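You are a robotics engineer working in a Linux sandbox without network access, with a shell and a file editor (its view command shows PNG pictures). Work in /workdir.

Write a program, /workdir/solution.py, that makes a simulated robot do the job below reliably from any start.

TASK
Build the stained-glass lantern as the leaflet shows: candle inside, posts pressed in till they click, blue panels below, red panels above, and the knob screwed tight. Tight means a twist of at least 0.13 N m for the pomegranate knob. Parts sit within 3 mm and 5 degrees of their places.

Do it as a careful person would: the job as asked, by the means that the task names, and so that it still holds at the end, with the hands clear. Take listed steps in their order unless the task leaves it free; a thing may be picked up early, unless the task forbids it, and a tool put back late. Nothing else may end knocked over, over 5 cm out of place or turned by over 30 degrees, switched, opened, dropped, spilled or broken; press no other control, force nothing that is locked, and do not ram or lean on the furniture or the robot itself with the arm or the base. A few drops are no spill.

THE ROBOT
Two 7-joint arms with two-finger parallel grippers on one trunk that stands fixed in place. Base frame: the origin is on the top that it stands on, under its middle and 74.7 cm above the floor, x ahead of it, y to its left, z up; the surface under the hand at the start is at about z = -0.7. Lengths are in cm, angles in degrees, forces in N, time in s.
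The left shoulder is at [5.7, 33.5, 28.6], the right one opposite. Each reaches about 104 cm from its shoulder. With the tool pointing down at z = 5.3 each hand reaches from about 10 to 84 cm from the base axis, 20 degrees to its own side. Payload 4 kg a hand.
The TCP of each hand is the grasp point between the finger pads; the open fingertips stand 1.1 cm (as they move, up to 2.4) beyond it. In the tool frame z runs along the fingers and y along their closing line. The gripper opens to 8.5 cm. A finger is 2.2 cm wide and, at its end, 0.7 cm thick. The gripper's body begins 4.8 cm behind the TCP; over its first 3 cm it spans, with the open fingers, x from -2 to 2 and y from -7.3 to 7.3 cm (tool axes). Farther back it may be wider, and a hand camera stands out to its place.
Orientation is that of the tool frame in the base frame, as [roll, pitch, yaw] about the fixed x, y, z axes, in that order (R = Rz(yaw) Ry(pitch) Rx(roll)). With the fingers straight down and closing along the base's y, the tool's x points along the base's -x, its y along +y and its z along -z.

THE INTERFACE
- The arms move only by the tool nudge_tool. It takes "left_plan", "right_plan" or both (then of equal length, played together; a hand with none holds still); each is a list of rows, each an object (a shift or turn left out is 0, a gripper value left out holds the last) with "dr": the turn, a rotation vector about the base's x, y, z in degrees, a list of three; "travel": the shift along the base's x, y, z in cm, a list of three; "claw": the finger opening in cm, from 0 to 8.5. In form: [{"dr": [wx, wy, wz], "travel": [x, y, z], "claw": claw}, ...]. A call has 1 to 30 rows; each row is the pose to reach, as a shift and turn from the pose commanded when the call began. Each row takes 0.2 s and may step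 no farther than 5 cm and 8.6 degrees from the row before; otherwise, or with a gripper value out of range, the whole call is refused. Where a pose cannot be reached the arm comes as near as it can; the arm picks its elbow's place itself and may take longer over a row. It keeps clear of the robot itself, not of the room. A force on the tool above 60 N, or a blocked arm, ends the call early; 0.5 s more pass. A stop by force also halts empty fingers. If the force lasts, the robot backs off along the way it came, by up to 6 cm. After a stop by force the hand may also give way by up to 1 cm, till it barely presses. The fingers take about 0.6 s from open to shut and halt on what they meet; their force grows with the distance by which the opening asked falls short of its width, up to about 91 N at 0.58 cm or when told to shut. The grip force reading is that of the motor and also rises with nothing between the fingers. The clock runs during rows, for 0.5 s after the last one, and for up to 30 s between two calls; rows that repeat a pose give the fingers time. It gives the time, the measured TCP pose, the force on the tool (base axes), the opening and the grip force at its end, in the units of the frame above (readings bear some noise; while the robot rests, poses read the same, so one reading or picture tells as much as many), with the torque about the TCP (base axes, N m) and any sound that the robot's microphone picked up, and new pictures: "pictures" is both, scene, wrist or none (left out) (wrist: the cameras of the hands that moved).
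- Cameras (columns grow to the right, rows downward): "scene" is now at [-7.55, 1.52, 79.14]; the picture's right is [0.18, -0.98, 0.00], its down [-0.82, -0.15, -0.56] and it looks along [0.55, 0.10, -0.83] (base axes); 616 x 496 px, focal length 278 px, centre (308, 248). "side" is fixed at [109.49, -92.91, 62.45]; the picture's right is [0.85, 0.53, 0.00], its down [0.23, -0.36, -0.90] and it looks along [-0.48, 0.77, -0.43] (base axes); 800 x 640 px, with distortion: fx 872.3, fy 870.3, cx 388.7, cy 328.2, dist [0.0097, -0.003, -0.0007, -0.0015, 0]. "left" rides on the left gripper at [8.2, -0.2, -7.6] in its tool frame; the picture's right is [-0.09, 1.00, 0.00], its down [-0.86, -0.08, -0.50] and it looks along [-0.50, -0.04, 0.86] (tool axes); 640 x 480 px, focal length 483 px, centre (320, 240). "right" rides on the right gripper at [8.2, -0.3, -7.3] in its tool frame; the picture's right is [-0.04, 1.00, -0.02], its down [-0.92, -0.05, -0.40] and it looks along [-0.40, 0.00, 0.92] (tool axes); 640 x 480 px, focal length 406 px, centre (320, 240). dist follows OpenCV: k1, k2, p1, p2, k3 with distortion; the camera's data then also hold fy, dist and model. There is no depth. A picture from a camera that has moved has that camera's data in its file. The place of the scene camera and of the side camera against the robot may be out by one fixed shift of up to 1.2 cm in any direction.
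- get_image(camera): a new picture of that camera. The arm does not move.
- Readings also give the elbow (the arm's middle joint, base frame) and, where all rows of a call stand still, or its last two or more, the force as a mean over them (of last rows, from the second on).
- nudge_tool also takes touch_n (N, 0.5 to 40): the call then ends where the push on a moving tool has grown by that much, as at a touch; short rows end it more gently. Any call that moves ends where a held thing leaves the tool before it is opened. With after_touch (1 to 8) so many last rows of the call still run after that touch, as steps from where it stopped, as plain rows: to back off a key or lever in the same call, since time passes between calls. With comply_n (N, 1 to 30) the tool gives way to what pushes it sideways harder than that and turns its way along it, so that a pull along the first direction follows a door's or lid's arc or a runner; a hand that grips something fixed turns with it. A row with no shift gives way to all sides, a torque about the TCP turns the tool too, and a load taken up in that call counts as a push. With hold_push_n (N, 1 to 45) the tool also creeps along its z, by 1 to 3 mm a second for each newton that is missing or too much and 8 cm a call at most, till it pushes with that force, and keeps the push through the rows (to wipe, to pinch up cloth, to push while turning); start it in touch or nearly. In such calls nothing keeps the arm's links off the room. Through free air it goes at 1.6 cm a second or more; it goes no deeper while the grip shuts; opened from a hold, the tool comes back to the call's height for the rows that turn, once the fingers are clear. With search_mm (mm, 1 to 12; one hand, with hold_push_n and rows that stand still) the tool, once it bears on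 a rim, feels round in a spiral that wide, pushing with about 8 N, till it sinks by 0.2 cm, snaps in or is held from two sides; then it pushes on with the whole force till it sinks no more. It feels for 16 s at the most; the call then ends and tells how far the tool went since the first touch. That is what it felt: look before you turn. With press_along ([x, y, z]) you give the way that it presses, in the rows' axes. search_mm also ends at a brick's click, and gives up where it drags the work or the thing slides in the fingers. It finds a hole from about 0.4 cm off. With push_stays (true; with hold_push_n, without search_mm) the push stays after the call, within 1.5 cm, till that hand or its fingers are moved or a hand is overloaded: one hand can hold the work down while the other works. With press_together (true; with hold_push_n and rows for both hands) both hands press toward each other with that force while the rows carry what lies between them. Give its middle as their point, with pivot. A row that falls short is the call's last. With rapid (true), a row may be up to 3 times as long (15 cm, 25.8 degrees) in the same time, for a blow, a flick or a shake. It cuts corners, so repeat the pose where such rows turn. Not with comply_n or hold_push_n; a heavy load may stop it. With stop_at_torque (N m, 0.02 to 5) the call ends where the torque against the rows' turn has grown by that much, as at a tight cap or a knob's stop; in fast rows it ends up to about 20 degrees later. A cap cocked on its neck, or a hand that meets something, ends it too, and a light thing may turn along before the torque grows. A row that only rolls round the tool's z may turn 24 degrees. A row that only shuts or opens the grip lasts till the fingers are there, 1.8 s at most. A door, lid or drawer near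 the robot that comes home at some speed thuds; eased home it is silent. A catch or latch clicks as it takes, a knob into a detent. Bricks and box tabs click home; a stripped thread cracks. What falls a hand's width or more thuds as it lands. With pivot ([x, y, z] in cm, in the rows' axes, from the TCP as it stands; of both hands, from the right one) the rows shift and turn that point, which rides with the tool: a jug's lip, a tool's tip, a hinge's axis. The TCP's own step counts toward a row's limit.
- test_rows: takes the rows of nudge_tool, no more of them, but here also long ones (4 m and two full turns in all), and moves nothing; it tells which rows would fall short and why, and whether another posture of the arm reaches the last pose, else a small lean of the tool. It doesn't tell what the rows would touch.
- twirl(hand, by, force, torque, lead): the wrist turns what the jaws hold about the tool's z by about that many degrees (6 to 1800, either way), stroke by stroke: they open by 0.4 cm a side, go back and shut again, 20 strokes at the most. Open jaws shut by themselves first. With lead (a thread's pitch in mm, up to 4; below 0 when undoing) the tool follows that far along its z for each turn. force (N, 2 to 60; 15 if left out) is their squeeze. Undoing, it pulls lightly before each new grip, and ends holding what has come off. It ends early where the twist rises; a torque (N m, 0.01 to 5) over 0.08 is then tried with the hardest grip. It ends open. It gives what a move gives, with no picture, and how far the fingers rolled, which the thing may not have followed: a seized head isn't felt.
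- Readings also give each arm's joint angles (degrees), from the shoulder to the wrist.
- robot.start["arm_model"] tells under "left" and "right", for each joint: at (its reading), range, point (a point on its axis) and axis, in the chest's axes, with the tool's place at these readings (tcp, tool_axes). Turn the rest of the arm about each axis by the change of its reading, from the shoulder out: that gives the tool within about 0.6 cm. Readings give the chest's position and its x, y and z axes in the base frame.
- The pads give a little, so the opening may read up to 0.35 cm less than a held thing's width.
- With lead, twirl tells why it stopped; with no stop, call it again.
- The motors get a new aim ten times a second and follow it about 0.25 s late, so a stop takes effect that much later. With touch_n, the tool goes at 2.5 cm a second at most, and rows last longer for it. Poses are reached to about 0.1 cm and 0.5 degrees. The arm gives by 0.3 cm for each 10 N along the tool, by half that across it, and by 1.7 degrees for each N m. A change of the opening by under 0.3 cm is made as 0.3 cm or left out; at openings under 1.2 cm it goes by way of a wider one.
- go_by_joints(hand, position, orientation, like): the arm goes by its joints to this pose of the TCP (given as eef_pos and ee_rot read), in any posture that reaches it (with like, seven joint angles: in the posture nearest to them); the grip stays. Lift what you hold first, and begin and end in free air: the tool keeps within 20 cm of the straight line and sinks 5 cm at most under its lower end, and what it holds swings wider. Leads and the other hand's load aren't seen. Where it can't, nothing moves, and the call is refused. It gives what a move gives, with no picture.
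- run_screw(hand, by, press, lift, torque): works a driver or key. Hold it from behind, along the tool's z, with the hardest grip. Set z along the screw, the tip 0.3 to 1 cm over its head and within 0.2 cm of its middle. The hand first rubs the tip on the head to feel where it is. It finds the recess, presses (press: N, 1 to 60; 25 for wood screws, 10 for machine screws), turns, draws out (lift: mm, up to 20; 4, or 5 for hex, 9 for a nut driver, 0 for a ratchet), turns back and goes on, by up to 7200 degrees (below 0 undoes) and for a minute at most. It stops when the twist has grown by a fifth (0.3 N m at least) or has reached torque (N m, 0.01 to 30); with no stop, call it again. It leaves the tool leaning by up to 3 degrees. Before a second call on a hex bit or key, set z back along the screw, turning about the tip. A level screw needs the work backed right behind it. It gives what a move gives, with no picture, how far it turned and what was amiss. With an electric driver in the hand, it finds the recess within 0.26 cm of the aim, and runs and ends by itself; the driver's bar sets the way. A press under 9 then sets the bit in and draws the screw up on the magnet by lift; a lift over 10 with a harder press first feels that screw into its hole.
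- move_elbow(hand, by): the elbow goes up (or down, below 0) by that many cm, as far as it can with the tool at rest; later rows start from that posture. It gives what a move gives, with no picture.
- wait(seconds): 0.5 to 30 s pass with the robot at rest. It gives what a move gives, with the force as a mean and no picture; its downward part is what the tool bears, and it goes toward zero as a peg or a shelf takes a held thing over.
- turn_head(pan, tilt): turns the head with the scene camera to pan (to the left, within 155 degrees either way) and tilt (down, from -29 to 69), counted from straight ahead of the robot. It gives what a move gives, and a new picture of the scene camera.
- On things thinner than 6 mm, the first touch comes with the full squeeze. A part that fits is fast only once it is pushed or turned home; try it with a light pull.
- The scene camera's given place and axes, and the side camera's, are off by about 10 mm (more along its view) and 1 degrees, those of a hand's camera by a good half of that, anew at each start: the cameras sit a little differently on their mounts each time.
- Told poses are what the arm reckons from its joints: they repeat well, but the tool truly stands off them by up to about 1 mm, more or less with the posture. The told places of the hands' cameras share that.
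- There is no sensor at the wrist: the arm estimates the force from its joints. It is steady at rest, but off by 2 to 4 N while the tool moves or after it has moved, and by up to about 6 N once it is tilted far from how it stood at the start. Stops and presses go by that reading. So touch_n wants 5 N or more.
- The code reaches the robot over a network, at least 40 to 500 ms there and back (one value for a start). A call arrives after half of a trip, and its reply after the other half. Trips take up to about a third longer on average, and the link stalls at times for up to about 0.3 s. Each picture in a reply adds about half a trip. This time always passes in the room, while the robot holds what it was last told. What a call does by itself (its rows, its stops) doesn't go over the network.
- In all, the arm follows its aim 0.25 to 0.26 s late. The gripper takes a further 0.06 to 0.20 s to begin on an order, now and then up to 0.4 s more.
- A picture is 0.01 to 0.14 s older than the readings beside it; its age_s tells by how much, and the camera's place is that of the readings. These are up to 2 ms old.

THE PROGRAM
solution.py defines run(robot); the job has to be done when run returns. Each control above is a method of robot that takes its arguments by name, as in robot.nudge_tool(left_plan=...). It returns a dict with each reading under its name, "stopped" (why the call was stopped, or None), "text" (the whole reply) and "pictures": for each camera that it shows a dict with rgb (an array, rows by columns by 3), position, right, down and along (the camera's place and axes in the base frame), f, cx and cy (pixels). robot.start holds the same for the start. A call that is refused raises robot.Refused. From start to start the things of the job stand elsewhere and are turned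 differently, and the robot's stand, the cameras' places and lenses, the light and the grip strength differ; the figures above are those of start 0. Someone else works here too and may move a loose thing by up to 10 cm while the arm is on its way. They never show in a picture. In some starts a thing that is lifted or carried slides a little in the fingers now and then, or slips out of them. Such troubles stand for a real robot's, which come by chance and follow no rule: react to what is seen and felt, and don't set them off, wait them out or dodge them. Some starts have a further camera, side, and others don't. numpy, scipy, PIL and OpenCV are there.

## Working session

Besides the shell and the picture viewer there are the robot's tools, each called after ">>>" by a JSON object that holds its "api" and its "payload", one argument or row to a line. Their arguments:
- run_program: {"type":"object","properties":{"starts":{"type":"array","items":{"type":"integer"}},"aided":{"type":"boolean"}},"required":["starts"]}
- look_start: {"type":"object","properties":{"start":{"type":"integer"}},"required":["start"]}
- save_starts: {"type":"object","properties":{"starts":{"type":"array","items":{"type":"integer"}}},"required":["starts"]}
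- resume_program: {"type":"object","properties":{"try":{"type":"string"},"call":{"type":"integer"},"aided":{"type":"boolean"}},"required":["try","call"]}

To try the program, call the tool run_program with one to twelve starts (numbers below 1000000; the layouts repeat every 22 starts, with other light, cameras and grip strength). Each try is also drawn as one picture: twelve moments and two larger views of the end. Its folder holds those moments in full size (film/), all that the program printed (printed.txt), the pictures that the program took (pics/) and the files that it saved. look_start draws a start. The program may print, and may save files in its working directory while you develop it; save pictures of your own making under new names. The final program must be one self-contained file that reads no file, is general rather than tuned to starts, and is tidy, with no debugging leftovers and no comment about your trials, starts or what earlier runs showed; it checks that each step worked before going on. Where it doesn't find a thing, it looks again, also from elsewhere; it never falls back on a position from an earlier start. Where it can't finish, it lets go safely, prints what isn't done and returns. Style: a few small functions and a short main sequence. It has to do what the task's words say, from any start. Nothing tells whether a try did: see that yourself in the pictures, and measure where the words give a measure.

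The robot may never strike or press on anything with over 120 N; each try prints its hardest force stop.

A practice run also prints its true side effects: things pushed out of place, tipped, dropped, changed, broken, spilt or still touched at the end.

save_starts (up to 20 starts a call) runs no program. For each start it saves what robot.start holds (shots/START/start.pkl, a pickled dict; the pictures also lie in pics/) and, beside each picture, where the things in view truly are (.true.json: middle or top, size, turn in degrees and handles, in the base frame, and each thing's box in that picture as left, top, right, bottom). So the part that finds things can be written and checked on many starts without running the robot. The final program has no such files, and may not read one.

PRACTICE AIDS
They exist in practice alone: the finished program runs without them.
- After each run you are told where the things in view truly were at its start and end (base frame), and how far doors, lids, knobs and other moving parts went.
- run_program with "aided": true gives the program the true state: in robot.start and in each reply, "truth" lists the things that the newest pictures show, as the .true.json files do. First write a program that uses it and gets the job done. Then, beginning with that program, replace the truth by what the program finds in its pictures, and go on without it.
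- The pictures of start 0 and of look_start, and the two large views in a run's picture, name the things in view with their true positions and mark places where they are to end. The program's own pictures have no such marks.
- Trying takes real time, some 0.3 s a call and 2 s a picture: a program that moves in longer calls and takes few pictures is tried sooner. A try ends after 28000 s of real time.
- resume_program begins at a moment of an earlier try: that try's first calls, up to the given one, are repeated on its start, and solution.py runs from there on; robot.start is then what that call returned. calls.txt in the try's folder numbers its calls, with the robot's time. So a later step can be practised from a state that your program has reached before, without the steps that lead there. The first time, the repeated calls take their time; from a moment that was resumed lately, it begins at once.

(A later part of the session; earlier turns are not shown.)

```bash
cd /workdir; ls runs | tail -12; wc -l src/*.py; for s in 111 116; do echo "=== $s"; grep -E "plan |TROUBLE in adv|review" runs/030_start$s/log.txt | sed -E 's/review \[[0-9, ]+\]/review/' | cut -c1-220 | head -70; done
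```

```text
026_start62
026_start64
026_start83
027_start59
028_start59
029_start59
030_start110
030_start111
030_start115
030_start116
030_start118
030_start124
   79 src/10_geometry.py
  139 src/20_shapes.py
  139 src/25_parts.py
  105 src/30_vision.py
  100 src/35_find.py
   29 src/37_heights.py
  147 src/40_arm.py
   72 src/45_calibrate.py
  206 src/50_table.py
  175 src/60_plan.py
  304 src/70_job.py
 1495 total
=== 111
 76  396   plan left candle SEAT grasp [-0.60 0.00 5.04] y180.0 t20.0 open 5.5 from [46.02 4.46 0.25] y25.3 t0.0 to [49.78 -15.67 0.82] y26.3 t0.0
 99  442   plan left post SEAT grasp [0.64 0.00 15.75] y180.0 t20.0 open 3.9 from [50.92 10.63 0.25] y180.0 t0.0 to [56.49 -17.96 1.11] y116.2 t0.0
120  489   plan left post SEAT grasp [0.32 0.00 15.74] y180.0 t10.0 open 3.9 from [51.06 24.24 0.25] y-179.9 t0.0 to [47.34 -22.46 1.11] y116.3 t0.0
143  549   plan left post SEAT grasp [0.31 0.00 15.67] y180.0 t0.0 open 3.9 from [50.99 17.43 0.25] y179.5 t0.0 to [52.01 -8.86 1.11] y116.2 t0.0
164  599   plan left post SEAT grasp [0.00 0.00 15.67] y180.0 t0.0 open 3.9 from [50.89 3.80 0.25] y179.5 t0.0 to [42.89 -13.35 1.11] y115.9 t0.0
187  655   plan right blue panel SEAT grasp [0.00 0.00 4.54] y180.0 t0.0 open 2.5 from [66.51 -48.55 3.65] y-103.0 t0.0 to [54.28 -13.43 5.80] y-63.8 t0.0
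210  706   plan right blue panel SEAT grasp [0.00 0.00 4.54] y180.0 t0.0 open 2.5 from [57.69 -36.09 3.65] y97.0 t0.0 to [52.06 -20.30 5.80] y-153.9 t0.0
232  754   plan right blue panel SEAT grasp [0.00 0.00 4.54] y180.0 t0.0 open 2.5 from [65.31 -36.66 3.65] y-92.9 t0.0 to [47.58 -11.17 5.80] y-153.9 t0.0
261  814   plan right blue panel SEAT grasp [0.00 0.00 4.54] y180.0 t0.0 open 2.5 from [48.89 -35.73 3.65] y-92.8 t0.0 to [45.26 -17.96 5.80] y-64.1 t0.0
283  862   plan right rail SEAT grasp [0.00 0.00 2.03] y180.0 t0.0 open 3.2 from [40.91 -53.54 0.84] y149.6 t0.0 to [54.40 -13.51 9.79] y-64.0 t0.0
304  910   plan right rail SEAT grasp [0.82 0.00 2.03] y180.0 t0.0 open 3.2 from [44.25 -34.69 0.84] y-130.7 t0.0 to [52.05 -20.28 9.79] y-153.9 t0.0
317  934   TROUBLE in advance the rail sits askew in the hand
358 1053   review missing {} base [49.84 -15.72 -0.49] y26.0 t0.0 [('rail', '[41.52 -37.98 0.84] y49.4 t0.0')]
366 1088   plan right rail SEAT grasp [0.50 0.00 2.10] y180.0 t10.0 open 3.2 from [41.46 -37.95 0.84] y-130.7 t0.0 to [52.06 -20.28 9.79] y-154.0 t0.0
383 1127   TROUBLE in advance no rail is found where a hand can take it
423 1293   review missing {'rail': 1} base [49.87 -15.73 -0.49] y26.0 t0.0 []
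451 1466   review missing {} base [49.85 -15.73 -0.49] y26.1 t0.0 [('rail', '[36.42 -34.81 0.89] y87.1 t0.2')]
460 1500   plan right rail SEAT HANDOVER grasp [-3.21 2.10 0.00] y-170.0 t90.0 open 3.2 from [34.52 -58.58 0.10] y92.2 t90.0 to [47.62 -11.18 9.79] y-153.9 t0.0
492 1582   TROUBLE in advance no rail is found where a hand can take it
534 1728   review missing {'rail': 1} base [49.86 -15.74 -0.49] y26.0 t0.0 []
563 1914   review missing {} base [49.84 -15.75 -0.49] y26.0 t0.0 [('rail', '[36.42 -34.86 0.95] y87.0 t0.0')]
563 1914   TROUBLE in advance no rail is found where a hand can take it
605 2109   review missing {'rail': 1} base [49.86 -15.74 -0.49] y26.0 t0.0 []
634 2282   review missing {} base [49.85 -15.75 -0.49] y26.0 t0.0 [('rail', '[36.50 -34.75 0.10] y87.0 t0.0')]
634 2282   TROUBLE in advance no rail is found where a hand can take it
676 2475   review missing {'rail': 1} base [49.86 -15.74 -0.49] y26.0 t0.0 []
705 2647   review missing {} base [49.84 -15.74 -0.49] y26.1 t0.0 [('rail', '[36.49 -34.74 0.10] y87.1 t0.0')]
705 2648   TROUBLE in advance no rail is found where a hand can take it
747 2855   review missing {'rail': 1} base [49.85 -15.79 -0.49] y25.9 t0.0 []
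776 3049   review missing {} base [49.83 -15.79 -0.49] y26.0 t0.0 [('rail', '[36.41 -34.88 0.87] y87.1 t0.5')]
776 3049   TROUBLE in advance no rail is found where a hand can take it
818 3231   review missing {'rail': 1} base [49.88 -15.77 -0.49] y26.0 t0.0 []
847 3407   review missing {} base [49.87 -15.77 -0.49] y26.0 t0.0 [('rail', '[36.48 -34.77 0.10] y87.0 t0.0')]
847 3407   TROUBLE in advance no rail is found where a hand can take it
889 3592   review missing {'rail': 1} base [49.86 -15.77 -0.49] y25.9 t0.0 []
918 3762   review missing {} base [49.84 -15.77 -0.49] y26.0 t0.0 [('rail', '[36.40 -34.82 0.87] y87.2 t0.4')]
918 3763   TROUBLE in advance no rail is found where a hand can take it
960 3934   review missing {'rail': 1} base [49.87 -15.73 -0.49] y25.9 t0.0 []
989 4126   review missing {} base [49.85 -15.74 -0.49] y26.0 t0.0 [('rail', '[36.60 -34.73 0.25] y87.1 t57.8')]
989 4127   TROUBLE in advance no rail is found where a hand can take it
1031 4306   review missing {'rail': 1} base [49.87 -15.74 -0.49] y26.0 t0.0 []
1060 4460   review missing {} base [49.85 -15.74 -0.49] y26.0 t0.0 [('rail', '[36.50 -34.75 0.10] y87.0 t0.0')]
1060 4460   TROUBLE in advance no rail is found where a hand can take it
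1102 4632   review missing {'rail': 1} base [49.87 -15.74 -0.49] y26.0 t0.0 []
1131 4797   review missing {} base [49.85 -15.74 -0.49] y26.1 t0.0 [('rail', '[36.42 -34.81 0.96] y87.1 t0.3')]
1131 4798   TROUBLE in advance no rail is found where a hand can take it
1173 4967   review missing {'rail': 1} base [49.88 -15.74 -0.49] y26.0 t0.0 []
1202 5158   review missing {} base [49.86 -15.74 -0.49] y26.0 t0.0 [('rail', '[36.47 -34.74 0.10] y87.1 t0.0')]
1202 5158   TROUBLE in advance no rail is found where a hand can take it
1244 5328   review missing {'rail': 1} base [49.86 -15.74 -0.49] y26.0 t0.0 []
1273 5488   review missing {} base [49.85 -15.74 -0.49] y26.0 t0.0 [('rail', '[36.50 -34.76 0.10] y87.1 t0.0')]
1273 5488   TROUBLE in advance no rail is found where a hand can take it
1315 5657   review missing {'rail': 1} base [49.87 -15.74 -0.49] y26.0 t0.0 []
1344 5828   review missing {} base [49.85 -15.74 -0.49] y26.1 t0.0 [('rail', '[36.42 -34.80 0.99] y87.1 t0.5')]
1344 5829   TROUBLE in advance no rail is found where a hand can take it
1386 6003   review missing {'rail': 1} base [49.88 -15.74 -0.49] y25.9 t0.0 []
1415 6195   review missing {} base [49.85 -15.74 -0.49] y26.0 t0.0 [('rail', '[36.48 -34.75 0.10] y87.1 t0.0')]
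1415 6195   TROUBLE in advance no rail is found where a hand can take it
=== 116
 81  398   TROUBLE in advance the candle is not where it was
122  488   review missing {} base [56.94 -11.07 -0.77] y80.0 t0.0 [('candle', '[47.65 32.23 -0.05] y156.0 t0.0')]
129  523   TROUBLE in advance the candle is not where it was
169  621   review missing {} base [56.94 -11.07 -0.77] y80.0 t0.0 [('candle', '[47.66 32.22 -0.05] y149.7 t0.0')]
176  656   TROUBLE in advance the candle is not where it was
216  754   review missing {} base [56.94 -11.06 -0.77] y80.0 t0.0 [('candle', '[47.65 32.23 -0.05] y-154.0 t0.0')]
223  783   TROUBLE in advance the candle is not where it was
263  875   review missing {} base [56.93 -11.08 -0.77] y80.0 t0.0 [('candle', '[47.66 32.22 -0.05] y-165.3 t0.0')]
267  905   plan left candle SEAT grasp [0.31 0.00 4.94] y180.0 t10.0 open 5.4 from [47.63 32.21 -0.05] y99.3 t0.0 to [56.93 -11.08 0.50] y140.0 t0.0
288  943   plan left post SEAT grasp [0.93 0.00 15.30] y180.0 t30.0 open 3.9 from [51.65 29.46 -0.05] y86.6 t0.0 to [60.89 -16.79 0.78] y169.9 t0.0
311  999   plan left post SEAT grasp [0.64 0.00 15.35] y180.0 t20.0 open 3.9 from [48.89 9.79 -0.05] y171.7 t0.0 to [62.62 -7.11 0.78] y169.9 t0.0
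334 1050   plan left post SEAT grasp [0.32 0.00 15.34] y180.0 t10.0 open 3.9 from [49.84 16.36 -0.05] y77.6 t0.0 to [51.17 -15.01 0.78] y169.7 t0.0
363 1114   plan left post SEAT grasp [0.00 0.00 15.27] y180.0 t0.0 open 3.9 from [49.57 20.50 -0.05] y161.3 t0.0 to [52.90 -5.34 0.78] y169.9 t0.0
393 1179   plan right blue panel SEAT grasp [0.00 0.00 3.96] y180.0 t0.0 open 2.5 from [68.87 -32.09 3.25] y-98.3 t0.0 to [61.73 -11.94 5.33] y-100.4 t0.0
415 1232   plan right blue panel SEAT grasp [0.00 0.00 3.96] y180.0 t0.0 open 2.5 from [52.11 -42.57 3.25] y-100.3 t0.0 to [57.84 -6.24 5.33] y169.9 t0.0
437 1286   plan right blue panel SEAT grasp [0.00 0.00 3.96] y180.0 t0.0 open 2.5 from [52.14 -30.31 3.25] y-105.8 t0.0 to [56.11 -15.91 5.33] y169.8 t0.0
459 1339   plan right blue panel SEAT grasp [0.00 0.00 3.96] y180.0 t0.0 open 2.5 from [59.60 -42.80 3.25] y-111.7 t0.0 to [52.13 -10.18 5.33] y-100.0 t0.0
481 1388   plan right rail SEAT grasp [0.00 0.00 2.02] y180.0 t0.0 open 3.1 from [47.02 -31.17 0.52] y-100.9 t0.0 to [61.87 -11.95 9.21] y-100.3 t0.0
503 1433   plan right rail SEAT grasp [0.00 0.00 2.02] y180.0 t0.0 open 3.1 from [42.86 -39.64 0.52] y-97.7 t0.0 to [57.83 -6.24 9.21] y169.9 t0.0
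510 1446   TROUBLE in advance a part slipped from the right hand
551 1567   review missing {} base [57.02 -11.00 -0.77] y79.8 t0.0 [('rail', '[45.77 -29.07 0.52] y55.3 t90.0')]
555 1593   plan right rail SEAT grasp [0.00 0.00 2.02] y180.0 t0.0 open 3.1 from [43.35 -53.41 -0.20] y-156.7 t0.0 to [57.89 -6.15 9.21] y169.8 t0.0
576 1639   plan right rail SEAT HANDOVER grasp [3.74 2.05 0.00] y150.0 t90.0 open 3.1 from [45.72 -29.17 0.52] y-124.7 t90.0 to [56.12 -15.91 9.21] y169.7 t0.0
613 1723   plan right rail SEAT grasp [0.86 0.00 2.10] y180.0 t20.0 open 3.1 from [39.05 -32.86 -0.20] y97.2 t0.0 to [52.02 -10.20 9.21] y-100.2 t0.0
636 1774   plan right red panel SEAT grasp [0.00 0.00 3.96] y180.0 t0.0 open 2.5 from [62.50 -44.44 3.25] y-100.4 t0.0 to [61.82 -11.93 13.07] y-100.2 t0.0
661 1828   plan right red panel SEAT grasp [0.00 0.00 3.96] y180.0 t0.0 open 2.5 from [69.84 -43.73 3.25] y90.8 t0.0 to [57.86 -6.22 13.07] y170.0 t0.0
668 1844   TROUBLE in advance a part slipped from the right hand
709 1953   review missing {'red panel': 1} base [57.03 -11.03 -0.77] y79.7 t0.0 []
738 2125   review missing {'red panel': 1} base [57.02 -11.04 -0.77] y79.7 t0.0 []
745 2162   plan right red panel SEAT grasp [0.00 0.00 3.96] y180.0 t0.0 open 2.5 from [62.60 -32.09 3.25] y-105.0 t0.0 to [57.90 -6.20 13.07] y169.7 t0.0
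766 2213   plan right red panel SEAT grasp [0.00 0.00 3.96] y180.0 t0.0 open 2.5 from [58.25 -30.58 3.25] y-96.5 t0.0 to [56.11 -15.93 13.07] y169.8 t0.0
783 2253   TROUBLE in advance no red panel is found where a hand can take it
824 2374   review missing {'red panel': 1} base [56.99 -11.11 -0.77] y79.7 t0.0 []
852 2541   review missing {} base [56.96 -11.09 -0.77] y79.8 t0.0 [('red panel', '[78.21 53.32 4.90] y3.4 t23.3')]
860 2575   TROUBLE in advance the red panel is not where it was
899 2708   review missing {'red panel': 1} base [56.92 -11.09 -0.77] y79.8 t0.0 []
928 2906   review missing {} base [56.96 -11.14 -0.77] y79.9 t0.0 [('red panel', '[26.22 -7.40 3.70] y98.7 t26.6')]
928 2906   TROUBLE in advance no red panel is found where a hand can take it
```

```bash
cd /workdir; cat src/10_geometry.py src/20_shapes.py src/25_parts.py
```

```text
"""Builds the stained-glass lantern: candle, posts, blue panels, rails, red panels, frame, roof, knob.

Parts are found by fitting edge models to the hand cameras' pictures. Lengths are in cm, angles in
degrees, and a pose is a 4 x 4 matrix in the robot's base frame unless said otherwise.
"""
from contextlib import suppress
from copy import copy
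from dataclasses import dataclass
from functools import cache, cached_property
from itertools import chain, cycle, islice, product
from operator import itemgetter

import cv2
import numpy as np
from numpy.linalg import inv, norm
from scipy.spatial import ConvexHull, cKDTree
from scipy.spatial.transform import Rotation

UP = np.array([0.0, 0.0, 1.0])
DOWN = np.diag([-1.0, 1.0, -1.0, 1.0])  # the tool with its fingers straight down
CORNERS = [(1, 1), (-1, 1), (-1, -1), (1, -1)]
last = itemgetter(-1)


class Trouble(Exception):
    """A step did not work."""


# ---------------------------------------------------------------- geometry

def pose(shift=(0, 0, 0), turn=(0, 0, 0)):
    T = np.eye(4)
    T[:3, :3], T[:3, 3] = cv2.Rodrigues(np.radians(turn))[0], shift
    return T


def yawed(angle, shift=(0, 0, 0)):
    return pose(shift, (0, 0, angle))


def raised(T, height):
    return pose(height * UP) @ T


def placed(T, position):
    return pose(position - T[:3, 3]) @ T


def scaled(factor):
    return np.diag([factor, factor, factor, 1.0])


def apply(T, points):
    return np.asarray(points) @ T[:3, :3].T + T[:3, 3]


def unit(v):
    return v / (norm(v, axis=-1, keepdims=True) + 1e-12)


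def change(A, B):
    """Shift and rotation vector that lead from pose A to pose B."""
    return B[:3, 3] - A[:3, 3], Rotation.from_matrix(B[:3, :3] @ A[:3, :3].T).as_rotvec(degrees=True)


def near(A, B, distance, angle):
    shift, turn = change(A, B)
    return norm(shift) < distance and norm(turn) < angle


def swing(a, b):
    """The shortest rotation vector that takes direction a to direction b."""
    return unit(np.cross(a, b)) * np.degrees(np.arccos(np.clip(a @ b, -1, 1)))


def heading(v):
    return np.degrees(np.arctan2(v[1], v[0]))


# ---------------------------------------------------------------- shapes

def rect(a, b, z, x=0, y=0):
    return np.array([(x + i * a, y + j * b, z) for i, j in CORNERS], float)


def box(a, b, bottom, top, x=0, y=0):
    return np.r_[rect(a, b, bottom, x, y), rect(a, b, top, x, y)]


def slat(a, b, c):
    """A box about the origin whose four edges along x are bevelled."""
    return np.r_[box(a, b, 0.13 - c, c - 0.13), box(a, b - 0.1, -c, c)]


def ring(radius, z, x=0, y=0, n=24):
    a = np.arange(n) * 2 * np.pi / n
    return np.c_[x + radius * np.cos(a), y + radius * np.sin(a), np.full(n, z)]


def lathe(*profile, n=24):
    return np.vstack([ring(radius, z, n=n) for radius, z in profile])


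class Shape:
    """A union of convex pieces, with points along its edges and along outlines drawn on its faces.

    Sunken outlines, such as panes behind a lattice, show only when they are seen face-on.
    """

    def __init__(self, pieces, outlines=(), step=0.3, sunken=False):
        self.pieces, self.outlines, self.step, self.planes, edges = pieces, () if sunken else outlines, step, [], []
        for piece in pieces:
            hull = ConvexHull(piece)
            self.planes.append(np.unique(hull.equations.round(5), axis=0))
            for (i, k), j in np.ndenumerate(hull.neighbors):
                n1, n2 = hull.equations[[i, j], :3]
                if i < j and n1 @ n2 < 0.999:
                    edges.append((*piece[np.delete(hull.simplices[i], k)], n1, n2))
        for line in outlines:
            normal = unit(np.cross(line[1] - line[0], line[2] - line[1]))
            edges += [(a, b, normal, 0 * UP) for a, b in zip(line, np.roll(line, 1, 0))]
        rows = []
        for a, b, n1, n2 in edges:
            n, along = max(round(norm(b - a) / step), min(3, int(norm(b - a) / 0.3) + 1)), unit(b - a)
            rows += [(a + (b - a) * (i + 0.5) / n, along, n1, n2) for i in range(n)]
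        p, along, n1, n2 = np.transpose(rows, (1, 0, 2))
        keep = np.minimum(self.distance(p + .01 * n1 - .003 * n2), self.distance(p + .01 * n2 - .003 * n1)) > 0
        keep |= ~n2.any(1)
        self.points, self.along, self.n1, self.n2 = p[keep], along[keep], n1[keep], n2[keep]
        self.sunken = sunken & ~self.n2.any(1)

    @cached_property
    def skin(self):
        """Points scattered densely over the surface."""
        faces = np.vstack([piece[ConvexHull(piece).simplices] for piece in self.pieces])
        areas = norm(np.cross(faces[:, 1] - faces[:, 0], faces[:, 2] - faces[:, 0]), axis=1) / 2
        faces = faces.repeat(np.ceil(30 * areas).astype(int), 0)
        return (np.random.default_rng(0).dirichlet([1, 1, 1], len(faces))[:, :, None] * faces).sum(1)

    def resized(self, factor):
        shape = copy(self)
        shape.points, shape.skin = self.points * factor, self.skin * factor
        shape.pieces, shape.outlines = ([line * factor for line in lines] for lines in (self.pieces, self.outlines))
        shape.planes = [planes * [1, 1, 1, factor] for planes in self.planes]
        return shape

    def distance(self, points):
        return np.min([(h[:, :3] @ points.T + h[:, 3:]).max(0) for h in self.planes], 0)

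    def hides(self, points, eye):
        """Which of the points lie behind the shape as seen from the eye."""
        hidden, rays = np.zeros(len(points), bool), eye - points
        starts = points + 0.03 * unit(rays)
        for h in self.planes:
            slope = h[:, :3] @ rays.T + 1e-12
            t = -(h[:, :3] @ starts.T + h[:, 3:] + 1e-3) / slope
            hidden |= np.where(slope < 0, t, 0).max(0).clip(0) < np.where(slope > 0, t, 1).min(0).clip(None, 1)
        return hidden

    def behind(self, others):
        """This shape as partly hidden by (shape, pose) pairs."""
        screened = copy(self)
        screened.planes = self.planes + [planes @ inv(T) for shape, T in others for planes in shape.planes]
        return screened

    def sharpness(self, eye):
        """How surely each edge point shows: fully on a silhouette, less on a crease, where it depends on the light."""
        rays = unit(eye - self.points)
        front1, front2 = ((rays * n).sum(1) > 0.72 * self.sunken for n in (self.n1, self.n2))
        return (front1 ^ front2) + 0.3 * (front1 & front2 & ((self.n1 * self.n2).sum(1) < 0.75))

    def visible(self, eye):
        i = np.flatnonzero(self.sharpness(eye))
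        return i[~self.hides(self.points[i] + 0.25 * self.sunken[i, None] * self.n1[i], eye)]


def joined(members):
    """One shape made of (shape, pose) pairs."""
    return Shape([apply(T, p) for shape, T in members for p in shape.pieces],
                 [apply(T, p) for shape, T in members for p in shape.outlines], members[0][0].step)


def glazed(panes):
    """A panel with these panes on both faces."""
    return Shape([slat(4.27, 0.235, 3.3)], [apply(pose(turn=(a, 0, 0)), pane) for pane in panes for a in (90, -90)], 0.2, True)


def fingertip(width):
    """How far the fingertips stand beyond the TCP at this opening."""
    return np.sqrt(5.715 ** 2 - (width / 2 - 0.6) ** 2) - 3.29


def pads(width):
    """The two rounded finger pads in the tool frame, with the seams between their rubber and metal."""
    tip, w = fingertip(width), width / 2
    face = [(0.8, tip - 4, 0), (1.1, tip - 3.7, 0), *ring(0.55, 0, 0.55, tip - 0.55, n=16)]
    pad = np.array([(s * x, w + y, z) for (x, z, _), s, y in product(face, (1, -1), (0, 0.65))])
    seam = rect(0.25, 1.6, 1.1, w + 0.4, tip - 2.1)[:, [2, 0, 1]]
    return Shape([pad, pad * [1, -1, 1]], [seam, seam[::-1] * [1, -1, 1]], step=0.15)


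def fingers(width):
    """Pads, their backs and the links that carry them, as convex pieces in the tool frame."""
    tip, w = fingertip(width), width / 2
    link = np.r_[rect(1.4, 0.7, tip - 3.6, 0, w + 0.7), rect(1.5, 1.5, tip - 4.3, 0, w + 1.5), box(2, 3.2 + w / 9, -8, -5.8, 0, 3.2 + w / 9)]
    half = [box(1.1, 0.36, tip - 3.7, tip, 0, w + 0.36), box(0.8, 0.68, tip - 3.7, tip - 0.65, 0, w + 0.68), link]
    return half + [piece * [1, -1, 1] for piece in half]


@cache
def hand_points(width):
    """Points on the whole hand in the tool frame; its upper parts are taken a little larger than they are."""
    hand = Shape(fingers(width) + [
        box(2.2, 4.5, -10, -7), lathe((4.2, -9.7), (5, -17), (5.5, -36), n=12), box(2.3, 2, -13, -8.2, 8.1),
        box(1.5, 2.2, -12, -8.2, -4.4), box(4.4, 5, -17, -13.5, 4.4)], step=0.5)
    return np.r_[hand.points, hand.skin[::25]]


# ---------------------------------------------------------------- the kit at its nominal size

PITCH, BOARD, ARC = 4.92, 0.72, np.radians([0, 30, 60, 90])
FREE, UPRIGHT, FALLEN = (.5, .5, .5, 5, 5, 5), (0, 0, 0), (90, 0, 0)
NUDGES = [(0, 0, 0), (0.3, 0, 0), (-0.3, 0, 0), (0, 0.3, 0), (0, -0.3, 0)]
QUARTERS = [yawed(angle) for angle in (0, 90, 180, 270)]
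BASE = Shape([np.vstack([box(a, a, 0.4 - h, 0.9 + h) for a, h in zip(6.95 + 0.4 * np.cos(ARC), 0.4 * np.sin(ARC))]),
              box(6.41, 6.41, 1, 2.8)],
             [rect(0.595, 0.595, 2.8, i * PITCH, j * PITCH) for i, j in CORNERS] + [ring(1.76, 2.8, n=36)], 0.4)
CANDLE = Shape([lathe((1.59, 0), (1.69, 0.1), (1.69, 4.8), (1.59, 4.9), n=36)])
POST = Shape([box(0.555, 0.555, 0, 1.3), box(0.47, 0.47, 1.25, 15.63),
              lathe((0.34, 15.5), (0.34, 16.25), (0.21, 16.47), n=12)]
             + [apply(T, np.r_[box(0.335, 0.335, 1.25, 15.44, 0.605, 0.605), rect(0.215, 0.215, 15.63, 0.615, 0.615)])
                for T in QUARTERS], step=0.6)
BLUE_PANEL = glazed([apply(yawed(22.5), ring(1.27, 0.05, n=8))] + [rect(0.76, 0.55, 0.05, 2.19 * i, 2 * j) for i, j in CORNERS])
RED_PANEL = glazed([ring(0.9, 0.05, 1.05 * i, 1.05 * j, 4) for i, j in CORNERS + [(-2, 0), (0, 0), (2, 0)]])
RAIL = Shape([slat(3.86, 0.567, 0.567), slat(4.33, 0.24, 0.56)], step=0.2)
FRAME = Shape([apply(T, box(6.12, 1.17, 0, 1.22, 0, 4.95)) for T in QUARTERS],
              [ring(0.39, 1.22, i * PITCH, j * PITCH, 12) for i, j in CORNERS], 0.4)
ROOF = Shape([np.r_[box(4.8, 4.8, 0.76, 1.02), rect(1.22, 1.22, 3.55)], np.r_[rect(3.55, 3.55, 0), box(3.74, 3.74, 0.2, 0.8)],
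              lathe((1.13, 3.4), (1.13, 4.91), (1, 5.06)), lathe((0.21, 5), (0.21, 6.12), n=12)])
KNOB = Shape([lathe((0.88, 0), (1.215, 0.5), (1.34, 1.2), (1.19, 1.9), (1.02, 2.25), (0.38, 2.8)),
              lathe((0.36, 2.75), (0.62, 3.2), n=12)])
POST_BOARD = Shape([box(15.05, 14.1, 0, BOARD)] + [box(1.4, 1.4, 0.5, 2, -3.3, y) for y in (-9.9, -3.3, 3.3, 9.9)], step=1)
PANEL_BOARD = Shape([box(15.05, 14.1, 0, BOARD)]
                    + [box(0.85, 3.8, 0.5, 1.7, x, y) for x, y in product((-3.85, 1.45, 6.7, 12), (-6.45, 6.45))], step=1)
LEAFLET = Shape([np.r_[rect(0.1, 20, 0.2, 7.1), rect(0, 20, 25.6, -7.2)]], step=1)
PEDESTAL = Shape([lathe((6, 0), (6, 35), n=12), box(6.5, 6.5, 0, 1.5)], step=1)


@dataclass(eq=False)
class Grasp:
    """The tool's pose on a part, the part's width there, the opening to come with, and how poor a choice it is."""
    pose: np.ndarray
    width: float
    opening: float
    cost: float

    @cached_property
    def hand(self):
        """Points on the open and on the closed hand, in the tool frame."""
        closed = hand_points(round(self.width, 1))
        return np.r_[hand_points(round(self.opening, 1)), closed[closed[:, 2] > -3] - 0.15 * UP]


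class Kind:
    """A sort of thing at the kit's size.

    turns: the rotations that leave it the same. doubt: how freely it can stand, along and about its axes.
    grips: places for the pads' round ends (y is the closing line), each with the width there; the first is best.
    seats: its places in the frame of the lantern's base. entry: how far it sinks into a seat.
    falls: the tilts at which it can lie.
    """

    def __init__(self, name, scale, shape, turns=(), doubt=(), grips=(), leans=(), seats=(), entry=0, falls=(90,)):
        self.name, self.turns, self.doubt, self.entry, self.grasps = name, turns, doubt, entry * scale, []
        self.shape, self.falls = shape.resized(scale), [(tilt, 0, 0) for tilt in falls]
        self.middle, self.seats = self.shape.points.mean(0), [placed(T, T[:3, 3] * scale) for T in seats]
        for (grip, width), lean, room in product(grips, leans, (2, 0.8, 0.4)):
            T = placed(grip, grip[:3, 3] * scale) @ pose(0.55 * abs(np.sin(np.radians(lean))) * UP, (0, lean, 0))
            T = T @ DOWN @ pose((0.55 - fingertip(width * scale)) * UP)
            cost = abs(lean) / 12 + min(3, norm((grip - grips[0][0])[:3, 3])) + (room < 1) + 4 * (room < 0.5)
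            if width + room < 8:
                self.grasps.append(Grasp(T, width * scale, width * scale + room, cost))


def kit(s):
    def sides(z, x=0):
        return [T @ pose((x, PITCH, z)) for T in QUARTERS]

    def across(x, y):
        return pose((x, y, 0), (-90, 0, 0))

    flips = [pose(turn=turn) for turn in ((0, 0, 0), (0, 0, 180), (180, 0, 0), (0, 180, 0))]
    round_, flat = [yawed(a) for a in range(0, 360, 30)], (.5, .5, .02, .1, .1, 5)
    small, wide = range(-40, 41, 10), [*range(-60, 61, 10), -90, 90]
    panel = [(pose((x, 0, z)), 0.48) for x, z in product((0, -1.2, 1.2, -2.2, 2.2), (2.1, 2.6))]
    panel += [(across(x, 0.33), 6.6) for x in (-1.5, 1.5, -2.3, 2.3, -3.2, 3.2)]
    rail = [(pose((x, 0, 0.15)), 1.13) for x in (0, -0.8, 0.8, -1.5, 1.5, -3, 3)]
    rail += [(across(x, 0.15), 1.13) for x in (-1.2, 1.2, -2.8, 2.8)]
    return {kind.name: kind for kind in [
        Kind("base", s, BASE, [pose()], flat, [(T @ yawed(a, (0, 4.05, 2.2)), 4.7) for T, a in product(QUARTERS, (0, 180))],
             small, [pose()], falls=()),
        Kind("candle", s, CANDLE, round_, flat, [(pose(3.1 * UP), 3.4)], wide, [pose(1.27 * UP)], 1.53),
        Kind("post", s, POST, QUARTERS, (.5, .5, .02, 2, 2, 5), [(pose((x, 0, 13.4)), 1.89) for x in (0, -0.3, 0.3)],
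             wide, sides(1.55, PITCH), 1.25),
        Kind("blue panel", s, BLUE_PANEL, flips, flat, panel, small, sides(6.1), 14.4),
        Kind("rail", s, RAIL, flips, (.5, .5, .5, .1, 5, 5), rail, small, sides(9.97), 7.8),
        Kind("red panel", s, RED_PANEL, flips, flat, panel, small, sides(13.83), 6.65),
        Kind("frame", s, FRAME, QUARTERS, FREE, [(yawed(a, (0, 4.95, 0.72)), 2.34) for a in (0, 180)], small,
             [pose(17.18 * UP)], 0.85, falls=()),
        Kind("roof", s, ROOF, QUARTERS, FREE, [(yawed(a, 4.32 * UP), 2.25) for a in (0, 45)], small,
             [pose(17.68 * UP)], 0.76, falls=()),
        Kind("knob", s, KNOB, round_, flat, [(pose(0.8 * UP), 2.66)], range(-150, 151, 10), [pose(22.74 * UP)], 1.3,
             falls=(80, 113, 180)),
        Kind("post board", s, POST_BOARD), Kind("panel board", s, PANEL_BOARD),
        Kind("leaflet", 1, LEAFLET), Kind("pedestal", 1, PEDESTAL)]}


@dataclass(eq=False)
class Thing:
    kind: Kind
    pose: np.ndarray
    redness: float = 0.0
    doubtful: bool = False

    @property
    def points(self):
        return apply(self.pose, self.kind.shape.points)

    @property
    def middle(self):
        return apply(self.pose, self.kind.middle)

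    @property
    def fallen(self):
        return abs(self.pose[2, 2]) < 0.8

    def poses_nearby(self):
        """Poses that a look from afar may have mistaken for this one."""
        poses = [pose(d) @ self.pose for d in NUDGES + [BOARD * UP, -BOARD * UP]]
        if self.kind.name == "rail":
            poses += [T @ pose(turn=FALLEN) for T in poses]
        elif self.fallen:
            poses += [self.pose @ pose(d * UP, (a, 0, 0)) for d, a in product((-1.2, -0.6, 0, 0.6, 1.2), (-12, 0, 12))]
        return poses

    def variations(self):
        """The same thing slid along its length; a panel also tipped about its top; the knob rolled over."""
        if self.kind.name == "knob":
            return [Thing(self.kind, pose(self.middle) @ T @ pose(turn=turn) @ pose(-self.kind.middle))
                    for T, turn in product(self.kind.turns, [UPRIGHT] + self.kind.falls)]
        along = self.pose[:3, np.ptp(self.kind.shape.points, axis=0).argmax()]
        top = pose((*self.pose[:2, 3], self.points[:, 2].max()))
        moves = [pose(d * along) for d in np.linspace(-3.5, 3.5, 11)]
        moves += [top @ pose(turn=a * along) @ inv(top) for a in (-45, -25, -12, -6, 6, 12, 25, 45) if "panel" in self.kind.name]
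        return [Thing(self.kind, move @ self.pose) for move in moves]
```

```bash
cd /workdir; cat src/30_vision.py src/35_find.py src/37_heights.py
```

```text
# ---------------------------------------------------------------- edge fitting

def camera_pose(picture):
    axes = np.transpose([picture[key] for key in ("right", "down", "along")])
    return pose(picture["position"], Rotation.from_matrix(axes).as_rotvec(degrees=True))


def sample(image, pixels):
    return cv2.remap(image, pixels.astype("f4"), None, cv2.INTER_LINEAR)


class View:
    """A hand camera's picture, with the tool pose it was taken from and a mask of what is in the way."""

    def __init__(self, picture, tool, mount, wood):
        self.tool, self.mount, self.wood = tool, mount, wood
        self.focal, self.centre = picture["f"], np.array([picture["cx"], picture["cy"]]) - 0.5
        self.image = cv2.GaussianBlur(picture["rgb"].astype("f4"), (0, 0), 0.8)
        self.mask_out([])

    @property
    def camera(self):
        return self.tool @ self.mount

    def pixels(self, to_camera, points):
        q = apply(to_camera, points)
        return q[..., :2] / np.maximum(q[..., 2:], 0.3) * self.focal + self.centre

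    def mask_out(self, pieces):
        """Hides convex pieces that are given in the tool frame."""
        mask = np.ones(self.image.shape[:2], "f4")
        for piece in pieces:
            cv2.fillConvexPoly(mask, cv2.convexHull(self.pixels(inv(self.mount), piece).astype("i4")), 0)
        self.mask = cv2.erode(mask, np.ones((9, 9)), borderValue=0)
        return self

    def colours(self, points):
        """The picture's colours at a grid of points, and which of them it shows."""
        pixels = self.pixels(inv(self.camera), points)
        return sample(self.image, pixels), sample(self.mask, pixels)

    def shows(self, points):
        return self.colours(points[None])[1].mean() > 0.6


def match_edges(shape, view, to_camera, reach):
    """Pairs each visible edge point with the picture's edge across it: points, pixels, normals, sharpness, weights."""
    eye = inv(to_camera)[:3, 3]
    i = shape.visible(eye)
    i = i[sample(view.mask, view.pixels(to_camera, shape.points)[None])[0, i] > 0.9]
    if not len(i):
        return np.zeros((0, 3)), np.zeros((0, 2)), np.zeros((0, 2)), np.zeros(0), np.zeros(0)
    points = shape.points[i]
    pixels = view.pixels(to_camera, points)
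    along = unit(view.pixels(to_camera, points + 0.01 * shape.along[i]) - pixels)
    across = along[:, ::-1] * [1, -1]
    offsets = np.arange(-reach - 1.5, reach + 1.6, 0.5)
    lines = pixels[:, None] + offsets[:, None] * across[:, None]
    colours = np.mean([sample(view.image, lines + k * along[:, None]) for k in (-1, 0, 1)], 0)
    steps = norm(colours[:, 4:] - colours[:, :-4], axis=2)
    before, at, after, offsets = steps[:, :-2], steps[:, 1:-1], steps[:, 2:], offsets[3:-3]
    contrast = at / (norm(colours[:, 3:-3], axis=2) + 40) * sample(view.mask, lines[:, 3:-3])
    weights = np.where((at >= before) & (at > after), contrast ** 2 / (contrast ** 2 + 0.06 ** 2), 0)
    best = np.arange(len(points)), (weights * np.exp(-0.5 * (offsets / reach) ** 2)).argmax(1)
    peak = 0.25 * (before - after)[best] / np.minimum((before - 2 * at + after)[best], -1e-6)
    pixels += (offsets[best[1]] + peak.clip(-0.3, 0.3))[:, None] * across
    return points, pixels, across, shape.sharpness(eye)[i], weights[best]


def solve(terms, spread, reaches):
    """Finds the parameters q that lay shapes on the edges of views, and the share of edges that agree.

    A term is (shape, view, function from q and view to the shape's pose in that camera's frame).
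    """
    spread = np.array(spread, float) + 1e-5
    q = np.zeros(len(spread))
    for reach in reaches:
        matches = [(view, place, *match_edges(shape, view, place(q, view), reach)) for shape, view, place in terms]
        if sum(len(match[-1]) for match in matches) < 8:
            return q, 0.0
        sharpness, strength = (np.concatenate([match[k] for match in matches]) for k in (-2, -1))

        def misses(q):
            return np.concatenate([((view.pixels(place(q, view), points) - pixels) * across).sum(1)
                                   for view, place, points, pixels, across, *_ in matches if len(points)])

        miss = misses(q)
        slopes = np.transpose([(misses(q + d) - miss) * 1e3 for d in np.diag(spread) * 1e-3])
        step = np.zeros(len(q))
        for width in np.geomspace(reach, max(0.8, reach / 4), 8):
            weight = sharpness * strength / (1 + ((miss + slopes @ step) / width) ** 2) ** 2
            step = -np.linalg.solve(slopes.T * weight @ slopes + np.eye(len(q)), slopes.T * weight @ miss + q / spread)
        q = q + step * spread
    return q, np.average(strength * np.exp(-0.5 * ((miss + slopes @ step) / 0.8) ** 2), weights=sharpness)


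def fit(shape, T, views, spread, reaches=(8, 5, 3, 2, 2)):
    """Refines a shape's pose and tells how well it fits. Spread is the doubt along and about its own axes."""
    def moved(q):
        return T @ pose(q[:3], q[3:])

    q, score = solve([(shape, view, lambda q, view: inv(view.camera) @ moved(q)) for view in views], spread, reaches)
    return moved(q), score


# ---------------------------------------------------------------- finding things

CELL = 0.15
# What a part's tint should be: weights for red, green and blue, and the least that they add up to.
COLOURS = {"candle": ((0, 0, 1), 0.35), "knob": ((1, -1, 0), 0.3), "rail": ((1, -2, 1), 0),
           "blue panel": ((-1, 0, 1), 0.3), "red panel": ((-1, 1, 0), 0.25)}


def level_grid(views, z):
    """Points in a level plane under the cameras."""
    eyes = np.array([view.camera[:3, 3] for view in views])
    (x0, y0, _), (x1, y1, _) = eyes.min(0) - 22, eyes.max(0) + 22
    x, y = np.mgrid[x0:x1:CELL, y0:y1:CELL]
    return np.dstack([x, y, np.full(x.shape, z)])


def evidence(views, grid):
    """What the views agree on in a level plane: edges (as vectors of twice their angle) and dark spots."""
    edges, lightest, count = 0, 0, 0.3
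    for view in views:
        colours, shown = view.colours(grid)
        (dx, dy), light = np.gradient(colours, axis=(0, 1)), norm(colours, axis=2) + 40
        edge = ((dx + 1j * dy) ** 2).sum(2) / light ** 2
        edges, count = edges + shown * edge / (abs(edge) + 0.03 ** 2), count + shown
        lightest = np.maximum(lightest, light * shown)
    darkness = 1 - lightest / (cv2.blur(lightest, (35, 35)) + 1)
    return np.array([edges.real / count, edges.imag / count, np.tanh(3 * darkness)]) * (count > 2)


def candidates(shape, rest, views, yaws, count, dark=0):
    """The poses, turned and shifted from the resting pose, at which the shape's main outline shows best."""
    i = shape.visible(apply(inv(rest), 1000 * UP))
    points, along = apply(rest, shape.points[i]), shape.along[i] @ rest[:3, :3].T
    level = max((abs(points[:, 2] - z) < 0.15 for z in sorted(points[:, 2])), key=sum)
    grid = level_grid(views, points[level, 2].mean())
    points, along = points[level] @ [1, 1j, 0] / CELL, along[level] @ [1, 1j, 0]
    fields, half, scores = evidence(views, grid), int(abs(points).max()) + 3, []
    for turn in np.exp(1j * np.radians(yaws)):
        cells, edge = (points * turn).round() + half * (1 + 1j), -(along * turn) ** 2
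        templates = (np.histogram2d(cells.real, cells.imag, range(2 * half + 2), weights=weights)[0] / len(edge)
                     for weights in (edge.real, edge.imag, dark * abs(edge)))
        score = sum(cv2.filter2D(field, -1, template) for field, template in zip(fields, templates))
        scores.append(cv2.GaussianBlur(score, (0, 0), 0.7))
    best, which = np.max(scores, 0), np.argmax(scores, 0)
    peaks = np.argwhere((best == cv2.dilate(best, np.ones((13, 13)))) & (best > 0.15))
    peaks = sorted(map(tuple, peaks), key=lambda cell: -best[cell])[:count]
    return [yawed(yaws[which[cell]], grid[cell] * [1, 1, 0]) @ rest for cell in peaks]


def slip(held, views):
    """How a part has moved in the hand that took the views. It may have slid down, a post swung, the roof spun."""
    still, shape = copy(views[-1]), joined([(held.kind.shape, held.pose)])
    still.image = np.mean([view.image for view in views], 0)
    spread = (0, 0, .02, 0, 0, 0) if "panel" in held.kind.name else (.03, .003, .03, .05, .15, .05)
    fits = [fit(shape, raised(still.tool, -d), [still], spread) for d in np.arange(-0.25, 2.1, 0.25)]
    pivot = {"post": pose(UP, (90, 0, 0)), "roof": held.pose}.get(held.kind.name)
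    for angle in () if pivot is None else np.arange(-12, 12.1, 1.5):
        T, score = fit(shape, still.tool @ pivot @ yawed(angle) @ inv(pivot), [still], spread)
        fits.append((T, score - 0.06))
    T, score = max(fits, key=last)
    if score < 0.27:
        raise Trouble(f"the {held.kind.name} sits askew in the hand")
    return inv(still.tool) @ T


def tints(views, points):
    """The logarithms of red, green and blue that the views show at these points, less those of the base's wood."""
    shown = [np.log(colours[mask > 0.9] + 10) - view.wood for view in views for colours, mask in [view.colours(points[None])]]
    return np.vstack(shown + [np.zeros(3)])


def off_colour(part, views):
    """How far a part's colour is from what it should be."""
    name, points = part.kind.name, (part.points + part.middle) / 2
    if name not in COLOURS or "panel" in name and not part.fallen:
        return 0
    if "panel" in name:  # the panes beside its middle
        points = apply(part.pose, list(product((-2.4, -2, 2, 2.4), [0], (-0.3, 0, 0.3))))
    if name == "candle":  # its sides take on the colour of the ground
        points[:, 2] = part.points[:, 2].max()
    weights, least = COLOURS[name]
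    return max(0, least - np.median(tints(views, points) @ weights))


def allowance(part):
    """A standing candle's sides are as pale as the boards, so it fits less well. A rail is upright in case of doubt."""
    return {("candle", False): 0.1, ("rail", True): -0.06}.get((part.kind.name, bool(part.fallen)), 0)


def redness(part, views):
    """Above zero for a red panel and below for a blue one. If it stands its colour tells, else the panes that fitted."""
    if part.fallen:
        return 1 if part.kind.name == "red panel" else -1
    glass = apply(part.pose, list(product(np.linspace(-3.3, 3.3, 24), [0], np.linspace(-1.5, 2.2, 12))))
    views = sorted((view for view in views if view.shows(glass)),
                   key=lambda view: abs(unit((view.camera - part.pose)[:3, 3]) @ part.pose[:3, 1]))
    red, green, blue = tints(views[-2:], glass).T
    return np.percentile(red - green, 75) + np.percentile(red - blue, 15) - 0.07


# ---------------------------------------------------------------- keeping clear

class Heights:
    """A map of how high the things on the table stand: as they are, and with room to spare round them."""

    def __init__(self, things, table):
        self.close = np.full((800, 1200), table, "f4")
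        for thing in things:
            points = apply(thing.pose, thing.kind.shape.skin)
            np.maximum.at(self.close, self.cells(points), points[:, 2].astype("f4"))
        self.close = cv2.erode(cv2.dilate(self.close, np.ones((7, 7))), np.ones((5, 5)))
        self.roomy = cv2.dilate(self.close, cv2.getStructuringElement(cv2.MORPH_ELLIPSE, (15, 15)))
        self.travel = np.maximum(self.roomy, table + 6) + 1.5

    @staticmethod
    def cells(points):
        return tuple(((points[:, :2] + [15, 90]) / CELL).astype(int).clip(0, [799, 1199]).T)

    def bed(self, face):
        """The height at which the middle of a flat face comes to rest when it is let down, and its normal then."""
        middle, ground = face.mean(0), np.c_[face[:, :2], self.close[self.cells(face)]]
        planes = ConvexHull(np.r_[ground, [middle - 20 * UP]]).equations
        return min(((middle[2] - (n[:3] @ middle + n[3]) / n[2], n[:3]) for n in planes if n[2] > 0.1), key=itemgetter(0))

    def gap(self, level, points):
        """How far the points stay above one of the maps."""
        return (points[:, 2] - level[self.cells(points)]).min()
```

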